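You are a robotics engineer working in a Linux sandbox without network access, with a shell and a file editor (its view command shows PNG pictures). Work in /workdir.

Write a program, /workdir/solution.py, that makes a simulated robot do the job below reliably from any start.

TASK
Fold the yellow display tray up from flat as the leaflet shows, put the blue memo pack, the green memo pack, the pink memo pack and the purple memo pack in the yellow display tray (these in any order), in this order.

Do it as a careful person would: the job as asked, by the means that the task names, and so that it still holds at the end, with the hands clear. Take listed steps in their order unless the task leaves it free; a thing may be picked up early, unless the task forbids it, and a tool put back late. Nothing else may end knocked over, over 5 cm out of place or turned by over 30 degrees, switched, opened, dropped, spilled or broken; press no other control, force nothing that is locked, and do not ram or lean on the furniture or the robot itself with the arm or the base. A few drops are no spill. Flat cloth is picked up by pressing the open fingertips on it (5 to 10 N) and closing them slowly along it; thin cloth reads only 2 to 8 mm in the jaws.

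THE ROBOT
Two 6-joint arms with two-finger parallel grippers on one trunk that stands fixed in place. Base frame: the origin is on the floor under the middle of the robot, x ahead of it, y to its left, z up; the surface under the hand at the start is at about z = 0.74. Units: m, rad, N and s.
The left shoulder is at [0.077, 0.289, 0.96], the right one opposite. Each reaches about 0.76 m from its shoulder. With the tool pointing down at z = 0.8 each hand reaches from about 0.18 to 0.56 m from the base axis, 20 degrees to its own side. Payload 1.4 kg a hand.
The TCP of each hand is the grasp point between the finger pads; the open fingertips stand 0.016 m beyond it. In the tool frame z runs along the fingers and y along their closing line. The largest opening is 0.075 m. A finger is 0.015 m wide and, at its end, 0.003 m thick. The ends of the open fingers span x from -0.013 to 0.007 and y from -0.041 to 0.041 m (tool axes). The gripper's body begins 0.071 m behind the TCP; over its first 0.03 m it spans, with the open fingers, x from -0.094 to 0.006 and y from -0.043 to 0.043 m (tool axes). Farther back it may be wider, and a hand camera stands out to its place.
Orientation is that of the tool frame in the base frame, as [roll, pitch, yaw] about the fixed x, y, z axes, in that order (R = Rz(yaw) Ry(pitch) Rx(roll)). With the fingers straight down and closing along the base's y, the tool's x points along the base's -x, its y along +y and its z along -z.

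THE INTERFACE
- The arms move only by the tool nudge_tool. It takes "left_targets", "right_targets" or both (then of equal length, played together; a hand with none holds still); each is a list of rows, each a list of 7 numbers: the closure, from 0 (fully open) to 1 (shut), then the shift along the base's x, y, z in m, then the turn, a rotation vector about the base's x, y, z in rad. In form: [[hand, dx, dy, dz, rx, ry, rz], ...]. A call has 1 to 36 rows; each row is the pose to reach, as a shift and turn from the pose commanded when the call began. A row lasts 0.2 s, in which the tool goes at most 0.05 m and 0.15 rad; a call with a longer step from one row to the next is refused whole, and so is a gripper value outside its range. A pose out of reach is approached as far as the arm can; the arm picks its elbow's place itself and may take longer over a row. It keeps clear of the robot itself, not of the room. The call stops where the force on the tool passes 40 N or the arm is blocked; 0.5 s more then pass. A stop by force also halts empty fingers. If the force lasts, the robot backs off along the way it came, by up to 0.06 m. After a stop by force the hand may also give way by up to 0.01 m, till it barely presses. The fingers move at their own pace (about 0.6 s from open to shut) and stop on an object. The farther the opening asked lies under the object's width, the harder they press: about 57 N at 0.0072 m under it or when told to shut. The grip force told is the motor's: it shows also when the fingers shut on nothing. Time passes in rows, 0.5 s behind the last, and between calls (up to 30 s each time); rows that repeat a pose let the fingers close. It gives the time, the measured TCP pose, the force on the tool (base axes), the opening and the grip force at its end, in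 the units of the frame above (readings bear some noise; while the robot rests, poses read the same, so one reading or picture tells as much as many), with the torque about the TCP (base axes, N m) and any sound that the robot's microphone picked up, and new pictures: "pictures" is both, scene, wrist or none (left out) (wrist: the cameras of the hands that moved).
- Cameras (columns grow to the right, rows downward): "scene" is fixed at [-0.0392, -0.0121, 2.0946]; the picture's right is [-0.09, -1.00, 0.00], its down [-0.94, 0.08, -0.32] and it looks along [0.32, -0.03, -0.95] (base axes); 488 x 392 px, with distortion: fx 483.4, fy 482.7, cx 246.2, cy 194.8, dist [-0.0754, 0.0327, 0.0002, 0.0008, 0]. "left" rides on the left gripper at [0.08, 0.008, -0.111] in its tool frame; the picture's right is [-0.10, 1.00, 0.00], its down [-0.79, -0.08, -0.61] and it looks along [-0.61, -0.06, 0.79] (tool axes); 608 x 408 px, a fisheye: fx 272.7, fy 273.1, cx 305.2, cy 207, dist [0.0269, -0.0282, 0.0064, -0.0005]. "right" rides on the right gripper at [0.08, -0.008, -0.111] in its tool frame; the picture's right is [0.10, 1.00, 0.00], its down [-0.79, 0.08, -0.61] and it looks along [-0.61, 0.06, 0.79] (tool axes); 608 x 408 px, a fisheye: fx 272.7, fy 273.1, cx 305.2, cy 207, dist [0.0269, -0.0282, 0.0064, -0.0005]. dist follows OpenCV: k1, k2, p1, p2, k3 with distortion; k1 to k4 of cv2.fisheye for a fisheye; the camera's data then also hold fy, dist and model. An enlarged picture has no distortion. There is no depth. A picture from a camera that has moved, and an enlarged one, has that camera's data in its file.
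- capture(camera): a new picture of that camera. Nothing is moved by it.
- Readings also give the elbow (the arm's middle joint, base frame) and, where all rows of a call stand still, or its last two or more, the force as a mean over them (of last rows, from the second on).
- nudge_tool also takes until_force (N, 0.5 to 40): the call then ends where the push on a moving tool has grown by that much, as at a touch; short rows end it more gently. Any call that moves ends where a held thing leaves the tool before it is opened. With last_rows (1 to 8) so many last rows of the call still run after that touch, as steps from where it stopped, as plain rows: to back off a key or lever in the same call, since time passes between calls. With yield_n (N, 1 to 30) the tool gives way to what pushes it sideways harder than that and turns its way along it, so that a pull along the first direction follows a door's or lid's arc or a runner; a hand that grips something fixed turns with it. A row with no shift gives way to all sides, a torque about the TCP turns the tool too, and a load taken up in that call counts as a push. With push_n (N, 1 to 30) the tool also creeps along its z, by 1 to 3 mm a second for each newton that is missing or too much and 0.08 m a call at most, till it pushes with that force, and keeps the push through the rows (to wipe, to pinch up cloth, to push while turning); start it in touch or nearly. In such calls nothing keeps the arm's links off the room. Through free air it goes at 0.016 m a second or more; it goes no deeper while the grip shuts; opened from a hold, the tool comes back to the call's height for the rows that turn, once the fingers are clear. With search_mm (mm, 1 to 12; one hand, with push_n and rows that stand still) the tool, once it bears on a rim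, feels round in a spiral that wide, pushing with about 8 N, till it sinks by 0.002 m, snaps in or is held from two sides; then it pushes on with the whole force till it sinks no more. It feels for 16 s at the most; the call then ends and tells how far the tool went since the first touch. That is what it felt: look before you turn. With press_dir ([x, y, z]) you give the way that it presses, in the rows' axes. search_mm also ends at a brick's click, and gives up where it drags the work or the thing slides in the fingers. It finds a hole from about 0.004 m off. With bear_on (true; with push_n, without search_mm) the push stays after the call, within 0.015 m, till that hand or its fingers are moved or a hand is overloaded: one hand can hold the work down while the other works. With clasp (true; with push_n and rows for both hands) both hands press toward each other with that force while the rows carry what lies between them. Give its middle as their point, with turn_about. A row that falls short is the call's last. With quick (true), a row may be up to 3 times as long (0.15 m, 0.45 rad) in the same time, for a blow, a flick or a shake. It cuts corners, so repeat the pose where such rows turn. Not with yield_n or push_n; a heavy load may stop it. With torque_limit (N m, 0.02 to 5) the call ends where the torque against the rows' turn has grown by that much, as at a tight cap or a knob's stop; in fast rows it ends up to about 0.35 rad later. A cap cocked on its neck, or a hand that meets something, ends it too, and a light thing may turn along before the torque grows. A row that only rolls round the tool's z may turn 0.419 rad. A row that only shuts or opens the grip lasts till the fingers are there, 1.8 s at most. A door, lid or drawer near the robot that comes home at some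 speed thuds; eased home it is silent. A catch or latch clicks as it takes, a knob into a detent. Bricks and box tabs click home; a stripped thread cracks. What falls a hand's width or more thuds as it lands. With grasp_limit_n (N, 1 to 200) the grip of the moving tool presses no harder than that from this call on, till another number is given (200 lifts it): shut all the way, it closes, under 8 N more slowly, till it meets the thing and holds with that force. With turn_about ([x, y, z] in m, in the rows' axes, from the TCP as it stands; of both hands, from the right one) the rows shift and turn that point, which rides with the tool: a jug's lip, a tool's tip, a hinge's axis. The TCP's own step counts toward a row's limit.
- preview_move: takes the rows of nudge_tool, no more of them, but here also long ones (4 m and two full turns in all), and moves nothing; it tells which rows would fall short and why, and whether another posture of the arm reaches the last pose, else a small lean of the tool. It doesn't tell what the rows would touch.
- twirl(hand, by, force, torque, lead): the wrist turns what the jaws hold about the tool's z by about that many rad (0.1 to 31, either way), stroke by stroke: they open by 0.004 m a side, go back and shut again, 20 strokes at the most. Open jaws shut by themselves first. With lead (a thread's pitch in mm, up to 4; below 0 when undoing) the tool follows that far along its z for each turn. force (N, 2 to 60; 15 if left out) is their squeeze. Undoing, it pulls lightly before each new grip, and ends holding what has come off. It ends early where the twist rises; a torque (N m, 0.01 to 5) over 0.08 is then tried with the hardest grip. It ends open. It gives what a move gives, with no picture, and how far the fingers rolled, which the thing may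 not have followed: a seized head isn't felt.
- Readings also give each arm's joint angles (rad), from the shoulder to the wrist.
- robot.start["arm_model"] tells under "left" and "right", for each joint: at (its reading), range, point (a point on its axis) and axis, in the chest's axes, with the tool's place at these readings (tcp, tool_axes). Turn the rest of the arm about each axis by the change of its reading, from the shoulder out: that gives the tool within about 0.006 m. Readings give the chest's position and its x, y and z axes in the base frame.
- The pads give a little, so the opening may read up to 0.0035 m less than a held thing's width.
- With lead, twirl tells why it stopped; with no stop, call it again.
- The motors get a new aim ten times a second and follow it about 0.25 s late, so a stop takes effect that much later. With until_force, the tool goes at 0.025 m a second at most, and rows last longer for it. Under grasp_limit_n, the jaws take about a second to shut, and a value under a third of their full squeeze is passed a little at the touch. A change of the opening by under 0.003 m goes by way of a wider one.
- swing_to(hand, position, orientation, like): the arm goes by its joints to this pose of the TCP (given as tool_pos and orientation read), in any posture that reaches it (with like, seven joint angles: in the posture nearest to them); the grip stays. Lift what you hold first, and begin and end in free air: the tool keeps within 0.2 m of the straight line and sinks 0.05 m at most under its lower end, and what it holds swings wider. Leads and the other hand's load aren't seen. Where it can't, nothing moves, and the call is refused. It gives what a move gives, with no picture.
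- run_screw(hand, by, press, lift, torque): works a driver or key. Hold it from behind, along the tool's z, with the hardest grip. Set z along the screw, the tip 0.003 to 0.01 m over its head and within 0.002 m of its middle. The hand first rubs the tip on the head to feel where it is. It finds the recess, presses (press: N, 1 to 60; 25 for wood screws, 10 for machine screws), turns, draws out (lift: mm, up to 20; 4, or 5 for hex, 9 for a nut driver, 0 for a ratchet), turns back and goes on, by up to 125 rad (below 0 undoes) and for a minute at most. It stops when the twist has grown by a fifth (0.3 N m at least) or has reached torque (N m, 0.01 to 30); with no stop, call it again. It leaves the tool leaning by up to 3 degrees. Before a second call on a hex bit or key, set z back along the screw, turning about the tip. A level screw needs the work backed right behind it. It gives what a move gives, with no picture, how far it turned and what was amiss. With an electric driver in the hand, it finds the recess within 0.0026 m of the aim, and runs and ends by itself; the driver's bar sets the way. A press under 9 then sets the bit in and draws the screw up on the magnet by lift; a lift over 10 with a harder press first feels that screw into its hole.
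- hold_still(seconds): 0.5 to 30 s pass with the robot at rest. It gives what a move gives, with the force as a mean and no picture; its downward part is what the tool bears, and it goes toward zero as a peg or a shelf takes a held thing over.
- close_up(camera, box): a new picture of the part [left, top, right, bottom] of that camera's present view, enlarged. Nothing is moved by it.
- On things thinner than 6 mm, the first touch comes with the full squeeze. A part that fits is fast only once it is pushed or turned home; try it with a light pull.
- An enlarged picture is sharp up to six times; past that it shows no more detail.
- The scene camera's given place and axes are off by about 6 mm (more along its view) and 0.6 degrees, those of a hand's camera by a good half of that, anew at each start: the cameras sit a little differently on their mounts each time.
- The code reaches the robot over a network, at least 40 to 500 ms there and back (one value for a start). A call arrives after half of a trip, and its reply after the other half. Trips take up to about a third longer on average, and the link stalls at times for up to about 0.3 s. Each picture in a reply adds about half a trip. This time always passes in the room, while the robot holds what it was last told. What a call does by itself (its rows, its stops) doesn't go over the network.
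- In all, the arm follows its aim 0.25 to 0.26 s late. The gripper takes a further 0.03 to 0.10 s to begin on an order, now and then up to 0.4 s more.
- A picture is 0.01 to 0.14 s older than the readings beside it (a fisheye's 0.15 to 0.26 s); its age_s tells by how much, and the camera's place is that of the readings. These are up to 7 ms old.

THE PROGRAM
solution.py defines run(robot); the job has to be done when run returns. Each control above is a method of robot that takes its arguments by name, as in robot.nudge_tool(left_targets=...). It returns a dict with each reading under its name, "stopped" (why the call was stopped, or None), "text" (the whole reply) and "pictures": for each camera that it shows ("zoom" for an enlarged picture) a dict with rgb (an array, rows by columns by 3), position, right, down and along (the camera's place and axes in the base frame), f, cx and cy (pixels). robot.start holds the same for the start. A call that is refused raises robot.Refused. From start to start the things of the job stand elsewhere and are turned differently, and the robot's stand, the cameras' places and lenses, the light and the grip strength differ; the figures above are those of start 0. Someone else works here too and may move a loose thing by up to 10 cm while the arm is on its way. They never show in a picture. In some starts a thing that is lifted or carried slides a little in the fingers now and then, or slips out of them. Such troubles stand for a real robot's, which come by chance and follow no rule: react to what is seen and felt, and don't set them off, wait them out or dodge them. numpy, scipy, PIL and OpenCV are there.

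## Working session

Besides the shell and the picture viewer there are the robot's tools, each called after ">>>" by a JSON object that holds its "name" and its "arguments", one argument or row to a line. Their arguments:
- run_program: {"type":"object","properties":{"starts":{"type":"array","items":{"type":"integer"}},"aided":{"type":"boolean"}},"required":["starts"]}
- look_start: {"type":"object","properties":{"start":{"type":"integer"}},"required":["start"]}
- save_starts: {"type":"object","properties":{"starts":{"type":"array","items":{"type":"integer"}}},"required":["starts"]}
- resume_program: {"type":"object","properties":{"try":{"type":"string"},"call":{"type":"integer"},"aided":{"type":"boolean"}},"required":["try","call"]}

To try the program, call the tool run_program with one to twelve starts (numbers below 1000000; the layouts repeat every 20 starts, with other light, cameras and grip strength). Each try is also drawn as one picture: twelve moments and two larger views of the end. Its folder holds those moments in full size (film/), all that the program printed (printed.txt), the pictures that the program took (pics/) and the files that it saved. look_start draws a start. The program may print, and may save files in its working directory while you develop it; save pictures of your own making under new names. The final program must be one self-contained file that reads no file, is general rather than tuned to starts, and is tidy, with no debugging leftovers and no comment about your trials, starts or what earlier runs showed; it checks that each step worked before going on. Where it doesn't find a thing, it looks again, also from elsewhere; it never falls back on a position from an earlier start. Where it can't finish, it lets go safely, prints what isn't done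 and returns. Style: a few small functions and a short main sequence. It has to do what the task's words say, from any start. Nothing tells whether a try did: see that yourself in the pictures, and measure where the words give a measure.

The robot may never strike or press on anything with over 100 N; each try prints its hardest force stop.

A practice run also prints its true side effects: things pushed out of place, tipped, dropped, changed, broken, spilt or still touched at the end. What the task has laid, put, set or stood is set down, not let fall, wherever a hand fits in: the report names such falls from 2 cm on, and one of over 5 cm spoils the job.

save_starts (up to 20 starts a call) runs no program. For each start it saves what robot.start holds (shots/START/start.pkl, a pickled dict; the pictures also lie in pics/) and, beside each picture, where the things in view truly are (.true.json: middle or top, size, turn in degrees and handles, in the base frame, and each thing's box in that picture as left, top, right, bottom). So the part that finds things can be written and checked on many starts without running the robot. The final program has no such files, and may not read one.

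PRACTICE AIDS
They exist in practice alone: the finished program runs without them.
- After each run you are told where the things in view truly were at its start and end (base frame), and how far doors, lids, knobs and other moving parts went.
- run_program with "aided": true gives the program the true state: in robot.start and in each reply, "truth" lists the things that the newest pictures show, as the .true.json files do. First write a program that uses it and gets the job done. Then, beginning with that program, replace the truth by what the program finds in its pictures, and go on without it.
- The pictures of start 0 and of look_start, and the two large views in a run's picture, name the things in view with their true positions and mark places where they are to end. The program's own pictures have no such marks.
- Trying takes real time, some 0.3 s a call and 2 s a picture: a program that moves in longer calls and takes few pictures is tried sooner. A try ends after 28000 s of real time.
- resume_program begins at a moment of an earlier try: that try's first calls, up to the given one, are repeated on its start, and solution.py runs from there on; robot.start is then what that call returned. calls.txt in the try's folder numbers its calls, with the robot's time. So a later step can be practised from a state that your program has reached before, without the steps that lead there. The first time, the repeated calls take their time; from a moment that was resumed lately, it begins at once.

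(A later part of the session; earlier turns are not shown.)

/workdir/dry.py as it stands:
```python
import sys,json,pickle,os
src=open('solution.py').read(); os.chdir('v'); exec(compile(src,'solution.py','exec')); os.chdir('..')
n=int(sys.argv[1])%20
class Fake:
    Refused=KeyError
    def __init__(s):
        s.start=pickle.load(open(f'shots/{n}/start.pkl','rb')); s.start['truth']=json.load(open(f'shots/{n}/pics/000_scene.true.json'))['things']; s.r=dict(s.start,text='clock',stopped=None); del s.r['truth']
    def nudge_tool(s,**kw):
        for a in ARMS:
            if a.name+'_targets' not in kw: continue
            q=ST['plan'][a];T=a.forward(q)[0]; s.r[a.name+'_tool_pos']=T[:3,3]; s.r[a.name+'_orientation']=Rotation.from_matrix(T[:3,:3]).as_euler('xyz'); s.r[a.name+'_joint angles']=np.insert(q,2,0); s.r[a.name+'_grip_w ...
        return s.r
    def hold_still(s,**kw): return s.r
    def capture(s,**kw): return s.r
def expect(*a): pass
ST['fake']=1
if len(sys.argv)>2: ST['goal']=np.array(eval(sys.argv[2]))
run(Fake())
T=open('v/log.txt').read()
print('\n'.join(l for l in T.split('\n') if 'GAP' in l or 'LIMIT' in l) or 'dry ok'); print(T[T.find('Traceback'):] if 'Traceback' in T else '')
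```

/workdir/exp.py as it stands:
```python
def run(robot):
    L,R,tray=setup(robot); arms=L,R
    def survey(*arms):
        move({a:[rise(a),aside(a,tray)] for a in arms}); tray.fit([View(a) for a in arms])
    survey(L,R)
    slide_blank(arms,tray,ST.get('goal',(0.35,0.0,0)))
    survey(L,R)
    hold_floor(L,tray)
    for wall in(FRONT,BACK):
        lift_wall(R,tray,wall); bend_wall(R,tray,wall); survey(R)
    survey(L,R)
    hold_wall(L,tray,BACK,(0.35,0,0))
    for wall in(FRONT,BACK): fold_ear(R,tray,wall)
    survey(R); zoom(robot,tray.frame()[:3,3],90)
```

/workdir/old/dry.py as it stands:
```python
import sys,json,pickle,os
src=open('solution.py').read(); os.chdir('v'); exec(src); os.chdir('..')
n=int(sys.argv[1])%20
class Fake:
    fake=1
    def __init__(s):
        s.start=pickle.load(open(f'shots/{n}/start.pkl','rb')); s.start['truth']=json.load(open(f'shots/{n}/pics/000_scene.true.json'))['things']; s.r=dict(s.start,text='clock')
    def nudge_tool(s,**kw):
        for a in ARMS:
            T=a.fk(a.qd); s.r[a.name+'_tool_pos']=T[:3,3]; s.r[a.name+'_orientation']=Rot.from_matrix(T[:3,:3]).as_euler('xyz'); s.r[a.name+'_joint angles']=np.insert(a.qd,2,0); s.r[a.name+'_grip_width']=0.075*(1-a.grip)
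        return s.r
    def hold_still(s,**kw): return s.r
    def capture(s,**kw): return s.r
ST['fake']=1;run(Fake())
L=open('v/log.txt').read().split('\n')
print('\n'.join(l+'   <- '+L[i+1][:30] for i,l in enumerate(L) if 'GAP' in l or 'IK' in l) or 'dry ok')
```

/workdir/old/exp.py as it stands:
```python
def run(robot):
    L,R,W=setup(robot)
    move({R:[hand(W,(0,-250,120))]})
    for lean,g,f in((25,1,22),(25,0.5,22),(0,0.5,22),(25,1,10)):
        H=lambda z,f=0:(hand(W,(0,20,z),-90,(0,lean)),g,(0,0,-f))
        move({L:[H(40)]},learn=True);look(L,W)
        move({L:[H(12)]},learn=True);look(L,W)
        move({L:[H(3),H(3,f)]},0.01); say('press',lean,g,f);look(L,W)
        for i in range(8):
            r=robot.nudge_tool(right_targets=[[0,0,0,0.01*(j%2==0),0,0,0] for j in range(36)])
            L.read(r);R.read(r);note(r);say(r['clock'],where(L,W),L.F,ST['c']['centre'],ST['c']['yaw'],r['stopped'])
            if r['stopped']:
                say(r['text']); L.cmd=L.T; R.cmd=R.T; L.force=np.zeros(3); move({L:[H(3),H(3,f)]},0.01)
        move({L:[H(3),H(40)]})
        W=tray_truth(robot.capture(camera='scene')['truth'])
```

```bash
cd /workdir && ls && wc -l src/* dev.py exp.py dry.py
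```

```text
ba.py
build.sh
cam.py
coll.py
dev.py
dry.py
ed.py
exp.py
exp_fold.py
exp_wall.py
fit0.py
fr.py
kin.py
lib.py
mont.py
off.py
old
pics
pics.py
reach.py
rect.py
runs
shots
show.sh
solution.py
src
start0
t1.py
t2.py
tab.py
top.py
v
   91 src/1_geom.py
  142 src/2_arm.py
  200 src/3_tray.py
  193 src/5_fold.py
  107 dev.py
   14 exp.py
   20 dry.py
  767 total
```

```bash
cd /workdir && cat src/1_geom.py src/2_arm.py
```

```text
"""Folds the display tray up from its flat blank and puts the four memo packs in it.

Tray axes: u runs from the front wall to the back wall, v to the left, z up from the table.
Places on the tray are given in mm and degrees, everything else in m and rad.
"""
import re
from collections import namedtuple

import cv2
import numpy as np
from scipy.ndimage import label, map_coordinates
from scipy.spatial.transform import Rotation

TABLE = 0.74
DOWN = np.diag([-1.0, 1.0, -1.0])
UP = np.array([0.0, 0.0, 1.0])
FRONT, BACK, RIGHT, LEFT = -1, 1, -1, 1


class Trouble(Exception):
    """A step did not go as planned."""


def expect(condition, complaint):
    if not condition:
        raise Trouble(complaint)


# ---------------------------------------------------------------- geometry

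def mm(*values):
    return np.array(values, float) / 1000


def rot(vector):
    return cv2.Rodrigues(np.array(vector, float))[0]


def pose(position, axes=np.eye(3)):
    frame = np.eye(4)
    frame[:3, :3], frame[:3, 3] = axes, position
    return frame


def on_table(x, y, turn):
    return pose([x, y, TABLE], rot(UP * turn))


def about(point, vector):
    """The turn by a rotation vector about a point."""
    axes = rot(vector)
    return pose(point - axes @ point, axes)


def apply(frame, points):
    return points @ frame[:3, :3].T + frame[:3, 3]


def change(a, b):
    """Shift and rotation vector that lead from frame a to frame b."""
    return np.r_[b[:3, 3] - a[:3, 3], Rotation.from_matrix(b[:3, :3] @ a[:3, :3].T).as_rotvec()]


def between(a, b, share):
    step = change(a, b) * share
    return pose(a[:3, 3] + step[:3], rot(step[3:]) @ a[:3, :3])


def strides(a, b, shift, turn):
    """How many steps of this size lie between two frames."""
    step = change(a, b)
    return max(np.linalg.norm(step[:3]) / shift, np.linalg.norm(step[3:]) / turn)


def unit(vectors):
    return vectors / (np.linalg.norm(vectors, axis=-1, keepdims=True) + 1e-12)


def cos_sin(degrees):
    return np.cos(np.radians(degrees)), np.sin(np.radians(degrees))


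def square_axes(columns):
    left, _, right = np.linalg.svd(np.array(columns, float).T)
    return left @ right


def camera_frame(picture):
    return pose(picture['position'], square_axes([picture[name] for name in ('right', 'down', 'along')]))


# ---------------------------------------------------------------- moving the soft arms

JOINTS = [0, 1, 3, 4, 5, 6]
STIFFNESS = np.array([80, 80, 80, 10, 10, 10.0])
DROOP = mm(0, -4, -3, 1, 0, 0)
WIDEST = 75
TIP = 16

Key = namedtuple('Key', 'frame opening force')


class Arm:
    """One arm: its kinematics, its readings and what it was last told."""

    def __init__(self, robot, side):
        self.robot, self.side, self.name = robot, side, 'left' if side == LEFT else 'right'
        model, chest = robot.start['arm_model'][self.name], np.array(robot.start['chest position'])
        self.rest, self.limits = np.array(model['at'])[JOINTS], np.array(model['range'])[JOINTS]
        self.points, self.axes = np.array(model['point'])[JOINTS] + chest, unit(np.array(model['axis'])[JOINTS])
        self.tool = pose(model['tcp'] + chest, square_axes(model['tool_axes']))
        self.offset = np.zeros(6)        # true joint angles less the read ones
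        self.mount = np.zeros(3)         # true place of the camera less the given one, in tool axes
        self.other = None
        self.read(robot.start)
        self.restart()
        self.camera = np.linalg.inv(self.reading) @ camera_frame(robot.start['pictures'][self.name])

    def read(self, reply):
        axes = Rotation.from_euler('xyz', reply[self.name + '_orientation']).as_matrix()
        self.reading = pose(reply[self.name + '_tool_pos'], axes)
        self.joints = self.inverse(self.reading, np.array(reply[self.name + '_joint angles'])[JOINTS])[0]
        self.width = reply[self.name + '_grip_width'] * 1000

    def restart(self):
        """Takes the measured pose as the commanded one, as the robot does after a stop."""
        self.key, self.way = Key(self.frame(), self.width, np.zeros(3)), np.zeros(6)
        self.commanded = self.key._replace(frame=self.reading)

    def forward(self, joints):
        """Tool frame and Jacobian at these joint angles."""
        frame, points, axes = np.eye(4), [], []
        for point, axis, angle in zip(self.points, self.axes, joints - self.rest):
            points.append(apply(frame, point))
            axes.append(frame[:3, :3] @ axis)
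            frame = frame @ about(point, axis * angle)
        frame = frame @ self.tool
        return frame, np.hstack([np.cross(axes, frame[:3, 3] - points), axes]).T

    def inverse(self, goal, joints):
        """Joint angles for a tool frame, and whether they reach it."""
        for _ in range(40):
            frame, jacobian = self.forward(joints)
            error = change(frame, goal)
            if np.abs(error).max() < 1e-5:
                return joints, True
            step = np.linalg.solve(jacobian.T @ jacobian + 1e-6 * np.eye(6), jacobian.T @ error)
            joints = np.clip(joints + step * min(1, 0.4 / np.abs(step).max()), *self.limits.T)
        return joints, False

    def frame(self):
        """Where the tool truly is."""
        return self.forward(self.joints + self.offset)[0]

    def commands(self, keys):
        """What to command so that the tool, despite friction and softness, follows the keys."""
        joints = last = self.joints + self.offset
        for key in keys:
            joints = self.inverse(key.frame, joints)[0]
            frame, jacobian = self.forward(joints)
            moving = np.abs(joints - last) > 0.0015
            self.way, last = np.where(moving, np.sign(joints - last), self.way), np.where(moving, joints, last)
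            stretch = np.linalg.norm((apply(frame, mm(-44, 0, -220)) - self.points[0])[:2])
            lead = self.way * mm(7, 2 + 62 * stretch, 17, 18, 21, 14) + DROOP + key.force @ jacobian[:3] / STIFFNESS
            aim = np.clip(joints - self.offset + lead, *(self.limits + [0.01, -0.01]).T)
            yield Key(self.forward(aim)[0], key.opening, np.zeros(3))

    def at(self, frame, place, yaw=0, lean=(0, 0), opening=0, force=(0, 0, 0), pad=0):
        """The key that puts the fingertips at a place in a frame.

        All is told as for the right hand and mirrored for the left one. lean tips the hand's body toward +u and
        +v; pad (1 or -1) means the tip of the finger on that side of the tool's y instead of the middle.
        """
        flip = np.array([1, -self.side, 1])
        axes = rot(np.radians([self.side * lean[1], lean[0], 0])) @ rot(UP * np.radians(-self.side * yaw)) @ DOWN
        tool = pose(mm(*place) * flip - axes @ (mm(2, pad * opening / 2, TIP) * flip), axes)
        return Key(frame @ tool, opening, frame[:3, :3] @ (force * flip))


def fill_in(plans, step, turn):
    """Short, equally many steps from each arm's first key through its other ones."""
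    paths = {arm: keys[:1] for arm, keys in plans.items()}
    for keys in list(zip(*plans.values()))[1:]:
        pairs = [(paths[arm][-1], key) for arm, key in zip(plans, keys)]
        count = 1 + int(max(max(strides(a.frame, b.frame, step / 1000, turn), np.linalg.norm(b.force - a.force) / 3,
                                abs(b.opening - a.opening) / 2 / step) for a, b in pairs))
        for path, (a, b) in zip(paths.values(), pairs):
            path += [Key(between(a.frame, b.frame, s), a.opening + (b.opening - a.opening) * s,
                         a.force + (b.force - a.force) * s) for s in np.arange(1, count + 1) / count]
    return {arm: path[1:] for arm, path in paths.items()}


def move(plans, step=25, squeeze=None):
    """Takes one or both arms through their keys, step mm a row; squeeze limits the grip's force."""
    paths = fill_in({arm: [arm.key] + keys + keys[-1:] * 2 for arm, keys in plans.items()}, step, 0.09)
    aims, jolts = {arm: list(arm.commands(path)) for arm, path in paths.items()}, 0
    while all(aims.values()):
        aims, jolted = play(aims, squeeze)
        jolts += bool(jolted)
        expect(jolts < 3 and (step < 15 or jolted not in plans), 'a hand ran into something')
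    for arm in plans:
        arm.key = plans[arm][-1]


def play(aims, squeeze):
    """Sends as many aims as one call takes. Gives back the rest, and the arm that a jolt has stopped, if any."""
    aims = fill_in({arm: [arm.commanded] + keys for arm, keys in aims.items()}, 48, 0.125)
    call = {'grasp_limit_n': squeeze} if squeeze else {}
    for arm, keys in aims.items():
        call[arm.name + '_targets'] = [[float(np.clip(1 - key.opening / WIDEST, 0, 1))]
                                       + change(arm.commanded.frame, key.frame).tolist() for key in keys[:36]]
        arm.commanded = keys[:36][-1]
    reply = arm.robot.nudge_tool(**call)
    arm.read(reply)
    arm.other.read(reply)
    if not reply['stopped']:
        expect('out of reach' not in reply['text'], 'a pose was out of reach')
        return {arm: keys[36:] for arm, keys in aims.items()}, None
    aims.setdefault(arm.other, [arm.other.commanded] * len(keys))
    for arm in aims:
        arm.commanded = arm.commanded._replace(frame=arm.reading)
    jolt = re.search(r'row (\d+) \((\w+) hand\): the force', reply['stopped'])
    expect(jolt, reply['stopped'])
    return {arm: keys[max(int(jolt[1]) - 2, 0):] for arm, keys in aims.items()}, arm if arm.name == jolt[2] else arm.other


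def grip(arm, opening, squeeze=200):
    """Opens or shuts the fingers where the hand is and tells the width between them."""
    arm.key = arm.key._replace(opening=opening)
    move({arm: [arm.key] * 5}, squeeze=squeeze)
    return arm.width
```

```bash
cd /workdir && cat src/3_tray.py src/5_fold.py
```

```text
# ---------------------------------------------------------------- pictures

class View:
    """A new picture from an arm's camera."""

    def __init__(self, arm):
        self.arm, self.lens = arm, arm.robot.capture(camera=arm.name)['pictures'][arm.name]
        arm.joints = arm.inverse(camera_frame(self.lens) @ np.linalg.inv(arm.camera), arm.joints)[0]
        self.joints, self.in_tool = arm.joints, pose(arm.mount) @ arm.camera
        self.rgb = np.asarray(self.lens['rgb'], np.float32)

    def camera(self, offset=None):
        return self.arm.forward(self.joints + (self.arm.offset if offset is None else offset))[0] @ self.in_tool

    def pixels(self, points, camera=None):
        """Where points of the base frame appear through the fisheye lens."""
        local = apply(np.linalg.inv(self.camera() if camera is None else camera), points)
        angle = np.arctan2(np.linalg.norm(local[..., :2], axis=-1), local[..., 2])
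        radius = angle * np.polyval(np.r_[self.lens['dist'][::-1], 1], np.minimum(angle, 1.6) ** 2)
        focal, middle = [self.lens['f'], self.lens['fy']], [self.lens['cx'], self.lens['cy']]
        return unit(local[..., :2]) * radius[..., None] * focal + middle

    def colours(self, pixels):
        """Red, green and blue at these pixels; black outside the picture."""
        return [map_coordinates(self.rgb[..., c], [pixels[..., 1], pixels[..., 0]], order=1) for c in range(3)]


def is_card(red, green, blue):
    return (red - blue > 0.35 * (red + blue + 20)) & (red > green) & (green > 0.55 * red)


def is_table(red, green, blue):
    return green - red > 0.08 * (green + red + 10)


def fingertip(view, guess):
    """The pixel of the grey finger's tip near a guess."""
    grid = guess + np.stack(np.meshgrid(np.arange(-25, 25, 0.25), np.arange(-25, 35, 0.25)), -1)
    colours = view.colours(grid)
    parts = label(cv2.morphologyEx(np.uint8(~is_card(*colours) & ~is_table(*colours)), cv2.MORPH_OPEN, np.ones((9, 9))))[0]
    finger = grid[parts == np.bincount(parts[-1], parts[-1] > 0).argmax()]
    return finger[finger[:, 1] < finger[0, 1] + 3].mean(0)


def find_mount(view):
    """Finds the camera's true place on the hand from where it sees the fingertips."""
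    arm = view.arm
    tips = np.array([mm(4.6, side * (arm.width / 2 + 2), 15) for side in (-1, 1)])
    seen = np.array([fingertip(view, guess) for guess in view.pixels(tips, arm.camera)])

    def misfit(mount):
        return 3 * (view.pixels(tips - mount, arm.camera) - seen).ravel()

    mount = np.zeros(3)
    for _ in range(3):
        mount = robust_step(misfit, mount, np.zeros(3), mm(150, 150, 150), 50)
    if np.abs(misfit(mount)).max() < 3 and np.linalg.norm(mount) < 0.013:
        arm.mount = mount
        view.in_tool = pose(mount) @ arm.camera


# ---------------------------------------------------------------- the tray

THICK = 3
WALL_HINGE, WALL_EDGE, EAR_HINGE, END_HINGE = 99, 147.5, 115.5, 118

Panel = namedtuple('Panel', 'parent hinge axis outline')


def blank_panels():
    """The panels of the flat blank by name. Each outline ends where its hinge begins."""
    def panel(parent, hinge, outline, signs):
        outline = np.c_[mm(*outline) * signs, np.full(len(outline), THICK / 2000)]
        hinge = np.r_[mm(*hinge) * signs, THICK / 2000]
        return Panel(parent, hinge, unit(np.cross(hinge, UP)), outline)

    def both_halves(half):
        return half + [(-u, v) for u, v in half[::-1]]

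    wall = [(WALL_HINGE, EAR_HINGE), (WALL_EDGE, EAR_HINGE), (WALL_EDGE, -EAR_HINGE), (WALL_HINGE, -EAR_HINGE)]
    ear = [(145, EAR_HINGE), (140.6, 186.5), (130, 210.2), (106.7, 210.2), (102.7, 206.4), (102.7, EAR_HINGE)]
    inner = [(96.4, 174), (93.7, 219.6), (70, 219.6), (68, 223), (38, 223), (36, 219.6)]
    panels = {'floor': panel(None, (0, 0), both_halves([(WALL_HINGE, -END_HINGE), (WALL_HINGE, END_HINGE)]), 1)}
    for a in (-1, 1):
        panels['wall', a] = panel('floor', (WALL_HINGE, 0), wall, (a, 1))
        for b in (-1, 1):
            panels['ear', a, b] = panel(('wall', a), (0, EAR_HINGE), ear, (a, b))
        panels['outer', a] = panel('floor', (0, END_HINGE), both_halves([(101, END_HINGE), (101, 166)]), (1, a))
        panels['top', a] = panel(('outer', a), (0, 166), both_halves([(96.7, 166), (96.7, 174)]), (1, a))
        panels['inner', a] = panel(('top', a), (0, 174), both_halves(inner), (1, a))
    return panels


def rim_points(panel):
    """Points round a panel's outline and the directions that point out of it."""
    corners, points, outward = panel.outline, [], []
    sense = np.sign(np.cross(corners, np.roll(corners, -1, 0))[:, 2].sum())
    for a, b in zip(corners, np.roll(corners, -1, 0)):
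        count = max(1, int(np.linalg.norm(b - a) / 0.005))
        points += [a + (b - a) * s for s in (np.arange(count) + 0.5) / count]
        outward += [sense * unit(np.cross(b - a, UP))] * count
    return np.array(points), np.array(outward)


PANELS = blank_panels()
HINGES = list(PANELS)[1:]
RIM, RIM_OUT = (np.vstack(part) for part in zip(*map(rim_points, PANELS.values())))
RIM_PANEL = np.concatenate([[i] * len(rim_points(panel)[0]) for i, panel in enumerate(PANELS.values())])


def panel_frames(place, angles):
    """For each panel, the frame that takes it from the flat blank to where it is."""
    frames = {'floor': on_table(*place)}
    for name, angle in zip(HINGES, angles):
        panel = PANELS[name]
        frames[name] = frames[panel.parent] @ about(panel.hinge, panel.axis * np.radians(angle))
    return np.array(list(frames.values()))


def placed(frames, points):
    return np.einsum('nij,nj->ni', frames[:, :3, :3], points) + frames[:, :3, 3]


def silhouette(view, frames):
    """The rim points that should stand out against the table: their panels, places, pixels and normals."""
    frames, camera = frames[RIM_PANEL], view.camera()
    facing = (unit(camera[:3, 3] - placed(frames, RIM)) * frames[:, :3, 2]).sum(1)
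    points = RIM + np.outer(np.sign(facing), UP) * THICK / 2000
    pixels, out, along = (view.pixels(placed(frames, points + shift / 1000), camera)
                          for shift in (0, RIM_OUT, np.cross(UP, RIM_OUT)))
    normals = unit((along - pixels)[:, ::-1] * [1, -1])
    normals *= np.sign((normals * (out - pixels)).sum(1))[:, None]
    covered = np.zeros(view.rgb.shape[:2], np.uint8)
    for index in range(len(PANELS)):
        cv2.fillPoly(covered, [pixels[RIM_PANEL == index].round().astype(np.int32)], 1)
    free = map_coordinates(covered, (pixels + 3 * normals).T[::-1], order=0, cval=1) == 0
    free &= np.abs(facing) > 0.1
    return RIM_PANEL[free], points[free], pixels[free], normals[free]


def card_edges(view, pixels, normals, reach):
    """Looks along each normal for the step from card to table. Tells where it is found, and at which pixel."""
    offsets = np.arange(-reach - 4, reach + 4.1, 0.5)
    colours = view.colours(pixels[:, None] + offsets[:, None] * normals[:, None])
    card, table, red = is_card(*colours), is_table(*colours), colours[0]
    drop = red[:, 6:-10] - red[:, 10:-6]
    score = np.where(card[:, 2:-14] & (table[:, 16:] | table[:, 12:-4]), drop / (red[:, 2:-14] + 20), 0)
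    row, best = np.arange(len(pixels)), (score * (1 - 0.5 * np.abs(offsets[8:-8]) / reach)).argmax(1)
    best = best.clip(1, drop.shape[1] - 2)
    before, peak, after = (drop[row, best + k] for k in (-1, 0, 1))
    fine = np.clip(0.5 * (before - after) / (before - 2 * peak + after - 1e-6), -1, 1)
    return score[row, best] > 0.15, pixels + (offsets[8:-8][best] + fine / 2)[:, None] * normals


def robust_step(misfit, state, prior, spread, scale):
    """One Gauss-Newton step on misfit(state), deaf to outliers and held to the prior."""
    errors = misfit(state)
    slopes = np.array([(misfit(state + step) - errors) * 1000 for step in np.diag(spread) / 1000]).T
    step = np.zeros(len(state))
    for width in (4, 2, 1, 1, 1):
        weighted = slopes.T / (1 + ((errors + slopes @ step) / scale / width) ** 2) / (1 + scale) ** 2
        step = -np.linalg.solve(weighted @ slopes + np.eye(len(state)), weighted @ errors + (state - prior) / spread)
    return state + step * spread


class Tray:
    """Where the tray lies (x, y, turn) and how far each hinge is folded, in degrees."""

    def __init__(self):
        self.place, self.angles = np.zeros(3), dict.fromkeys(HINGES, 0.0)

    def frame(self):
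        return on_table(*self.place)

    def fit(self, views, reaches=(24, 16, 10, 6, 3, 3)):
        """Fits the tray's place, its angles and the arms' offsets to its outline in the views."""
        count = len(HINGES)
        prior = state = np.concatenate([self.place, list(self.angles.values())] + [v.arm.offset for v in views])
        spread = np.r_[0.006, 0.006, 0.03, [4 if abs(angle) > 3 else 0.2 for angle in self.angles.values()],
                       [0.01, 0.01, 0.01, 0.02, 0.02, 0.02] * len(views)]
        for reach in reaches:
            marks = []
            for view in views:
                panels, points, pixels, normals = silhouette(view, panel_frames(self.place, self.angles.values()))
                found, edges = card_edges(view, pixels, normals, reach)
                marks.append((view, panels[found], points[found], edges[found], normals[found]))

            def misfit(state):
                frames, offsets = panel_frames(state[:3], state[3:3 + count]), state[3 + count:].reshape(-1, 6)
                return np.concatenate([
                    ((view.pixels(placed(frames[panels], points), view.camera(offset)) - edges) * normals).sum(1)
                    for (view, panels, points, edges, normals), offset in zip(marks, offsets)])

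            state = robust_step(misfit, state, prior, spread, reach / 6)
            self.place, self.angles = state[:3], dict(zip(HINGES, state[3:3 + count]))
            for view, offset in zip(views, state[3 + count:].reshape(-1, 6)):
                view.arm.offset = offset
        return misfit(state)


# ---------------------------------------------------------------- folding

HOLD = 20


def look(arm, tray):
    tray.fit([View(arm)])


def aside(arm, tray):
    """The key from which a hand overlooks its half of the tray, clear of the other hand."""
    return arm.at(tray.frame(), (-20, -170, 170), 60, (-5, -5), WIDEST)


def rise(arm, height=130):
    """The key straight above the hand."""
    frame = arm.key.frame
    return arm.key._replace(frame=pose(UP * max(0, TABLE + height / 1000 - frame[2, 3])) @ frame, force=np.zeros(3))


def slide_blank(arms, tray, place):
    """Presses on the blank with both hands and slides it to a place."""
    def key(arm, place, height, press=0):
        return arm.at(on_table(*place), (-20, -100, height), 60, (-10, -15), 0, (0, 0, -press))

    def dragging(arm):
        keys = [key(arm, at, 3, 6) for at in np.linspace(tray.place, place, 5)]
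        pull = 2.5 * unit((keys[-1].frame - keys[0].frame)[:3, 3])
        return [key(arm, tray.place, 3), keys[0]] + [k._replace(force=k.force + pull) for k in keys]

    move({arm: [key(arm, tray.place, 40)] for arm in arms})
    tray.fit([View(arm) for arm in arms])
    move({arm: dragging(arm) + [key(arm, place, 3), key(arm, place, 40)] for arm in arms}, 8)
    tray.place = np.array(place)
    tray.fit([View(arm) for arm in arms])


def hold_floor(arm, tray):
    """Presses the tray's floor on the table."""
    def key(height, press=0):
        return arm.at(tray.frame(), (0, -45, height), 0, (0, -33), 0, (0, 0, -press))

    move({arm: [key(110), key(40)]})
    look(arm, tray)
    move({arm: [key(3), key(3, HOLD)]}, 10)
    arm.key = arm.key._replace(frame=arm.frame())


def work(arm, keys, step):
    """Moves a hand while the other one, which holds the tray down, pushes against it."""
    braces = [arm.other.key._replace(force=-HOLD * UP - np.minimum(key.force, [9, 9, 9]) * [0.8, 0.8, key.force[2] > 0]) for key in keys]
    move({arm: keys, arm.other: braces}, step)


def lift_wall(arm, tray, wall):
    """Pinches a flat ear across its width and turns it, and the wall with it, off the table."""
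    def key(angle, height=0, opening=58, press=0):
        frame = tray.frame() @ about(PANELS['wall', wall].hinge, PANELS['wall', wall].axis * np.radians(angle))
        middle = np.interp(opening, [37, 45], [122, 125])
        return arm.at(frame, (wall * middle, -185, height), 90, (0, -5), opening, (0, 0, -press))

    top = 50 if wall == FRONT else 60
    move({arm: [key(0, 100), key(0, 35)]})
    look(arm, tray)
    move({arm: [key(0, 12)]}, 10)
    look(arm, tray)
    move({arm: [key(0, 1), key(0, press=4)]}, 5)
    move({arm: [key(0, 0, opening, 4) for opening in np.arange(54.5, 30, -3.5)]}, 5, 30)
    expect(33 < grip(arm, 0, 30) < 41, 'the ear is not between the fingers')
    move({arm: [key(angle, opening=0) for angle in np.linspace(0, top, 10)]}, 8)
    expect(arm.width > 30, 'the ear slipped')
    grip(arm, 50)
    move({arm: [key(top - 5, 15, 50), key(20, 50, 50)]}, 12)
    tray.angles['wall', wall] = 0.55 * (top - 12)


def crank(arm, key, angle, stop, push, most):
    """Takes the hand along an arc, key(angle, push), a little at a time, pushing harder where it lags."""
    angles = np.arange(angle - 10, stop + 10)
    arc = np.array([key(a, 0).frame[:3, 3] for a in angles])
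    for _ in range(20):
        before, aim = angle, min(angle + 14, stop + 6)
        work(arm, [key(aim, push)], 8)
        angle = angles[np.linalg.norm(arc - arm.frame()[:3, 3], axis=1).argmin()]
        if angle >= stop or push == most and angle < before + 4:
            break
        push = np.clip(push + 0.12 * (aim - angle), 0, most)
    return angle


def bend_wall(arm, tray, wall):
    """Pushes a lifted wall as far over as it goes: one of the two stops at upright, the other springs back to it."""
    def key(u, z, push=(0, 0)):
        force = (wall * push[0], 0, push[1])
        return arm.at(tray.frame(), (wall * u, -40, z), 90, (wall * 2, -28), WIDEST, force, -wall)

    def on_edge(angle, push):
        (cos, sin), preload = cos_sin(angle), np.interp(angle, [25, 55, 110, 135], [min(push, 3), -1, 0, push / 3])
        overlap = np.interp(angle, [45, 80], [14, 9]) * np.array(cos_sin(max(88, angle)))
        u, z = (WALL_HINGE + 48.5 * cos, 2 + 48.5 * sin) - overlap
        return key(u, z, (-push * sin - preload * cos, push * cos - preload * sin))

    move({arm: [key(156, 75), key(156, 40)]}, 15)
    look(arm, tray)
    start = tray.angles['wall', wall]
    work(arm, [key(154, 7), on_edge(start, 0), on_edge(start, 3)], 7)
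    angle = crank(arm, on_edge, start, 132, 6, 10)
    if angle > 125:
        work(arm, [on_edge(150, 16)] * 12 + [on_edge(150, 0), on_edge(125, 0)], 10)
        tray.angles.update({('ear', wall, end): -15 for end in (RIGHT, LEFT)})
    work(arm, [on_edge(95, 0), key(115, 60), key(115, 100)], 10)
    tray.angles['wall', wall] = 85 if angle > 125 else 56


def hold_wall(arm, tray, wall, place):
    """Grips a wall upright and sets the tray at a place by it."""
    def key(u, height, opening, frame=None, press=0):
        frame = tray.frame() if frame is None else frame
        return arm.at(frame, (wall * u, -55, height), 90, (0, -20), opening, (0, 0, -press))

    def middle():
        return WALL_HINGE + 33 * cos_sin(tray.angles['wall', wall])[0]

    move({arm: [key(middle(), 120, 50), key(middle(), 60, 50)]})
    look(arm, tray)
    move({arm: [key(middle(), 14, 50), key(middle(), 14, 20), key(WALL_HINGE, 17, 0)]}, 6, 200)
    expect(grip(arm, 0) > 0.5, 'the wall is not between the fingers')
    move({arm: [key(WALL_HINGE, 18, 0, on_table(*place)), key(WALL_HINGE, 17, 0, on_table(*place), 8)]}, 8)
    tray.place, tray.angles['wall', wall] = np.array(place), 90
    look(arm, tray)


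def fold_ear(arm, tray, wall):
    """Sweeps an ear round its upright hinge and far over."""
    def key(angle, height=24, push=0):
        cos, sin = cos_sin(angle)
        place = (wall * (WALL_HINGE - 55 * sin + 7 * cos), -EAR_HINGE - 55 * cos - 7 * sin, height)
        yaw = np.clip(wall * (90 - angle), -55, 90)
        return arm.at(tray.frame(), place, yaw, (0, -8), 0, (-wall * push * cos, push * sin, 0))

    start = tray.angles['ear', wall, arm.side] - 22
    move({arm: [key(start, 100), key(start, 70)]})
    look(arm, tray)
    move({arm: [key(angle) for angle in np.linspace(start, 150, 12)] + [key(152, push=2)] * 5}, 12)
    move({arm: [key(125), key(110, 100)]}, 15)
    tray.angles['ear', wall, arm.side] = 82


def roll_end(arm, helper, tray):
    """Raises an end flap, rolls it over the ears and squeezes it till its tabs are in their slots."""
    def hold(height, opening=0, press=0, tilt=0):
        frame = tray.frame() @ about(mm(WALL_HINGE, helper.side * 150, 0), np.radians(tilt) * np.array([arm.side * 0.35, 1, 0]))
        return helper.at(frame, (-WALL_HINGE - 1, -55, height), 90, (0, -20), opening, (0, 0, -press))

    def key(inward, z, lean, opening=0, push=(0, 0)):
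        return arm.at(tray.frame(), (-10, inward - END_HINGE, z), 0, (0, -lean), opening, (0, *push), 1)

    def raised(angle):
        cos, sin = cos_sin(angle)
        return key(-84 * cos - 4 * sin, 84 * sin, 40 - angle / 6, 0, (2 * sin, 2 * cos))

    def rolled(angle, lean, opening):
        cos, sin = cos_sin(angle)
        return key(angle / 25 + 33 * sin - 3 * cos, 56 - angle / 30 + 33 * cos, lean, opening, (4 * cos, -4 * sin))

    move({helper: [hold(120, 40), hold(65, 40)], arm: [key(-118, 110, 30), key(-118, 35, 40)]})
    tray.fit([View(arm), View(helper)])
    move({helper: [hold(22, 40)], arm: [key(-118, 5, 40)]}, 10)
    expect(grip(helper, 0) > 0.5, 'the wall is not between the fingers')
    move({helper: [hold(22, tilt=8)]}, 6)
    snap(arm)
    move({arm: [key(-90, 5, 40), raised(12)]}, 6)
    snap(arm)
    move({helper: [hold(22), hold(22, press=12)], arm: [raised(17), raised(20)]}, 6)
    snap(arm)
    for part in ((35, 50), (65, 80, 90)):
        move({arm: [raised(angle) for angle in part]}, 8)
        snap(arm)
    for part in (((25, 25, 0), (50, 25, 20)), ((70, 25, 65), (90, 20, 60)), ((105, 15, 52), (120, 10, 42)), ((135, 5, 34), (150, 0, 26))):
        move({arm: [rolled(*k) for k in part]}, 6)
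        snap(arm)
    move({arm: [key(10, 16, 0, 12)]}, 4)
    snap(arm)
    grip(arm, 0, 25)
    snap(arm)
    grip(arm, 40)
    move({helper: [hold(22)]})
    grip(helper, 40)
    move({arm: [rise(arm)], helper: [rise(helper)]})
    for name in ('outer', 'top', 'inner'):
        tray.angles[name, arm.side] = 90
```

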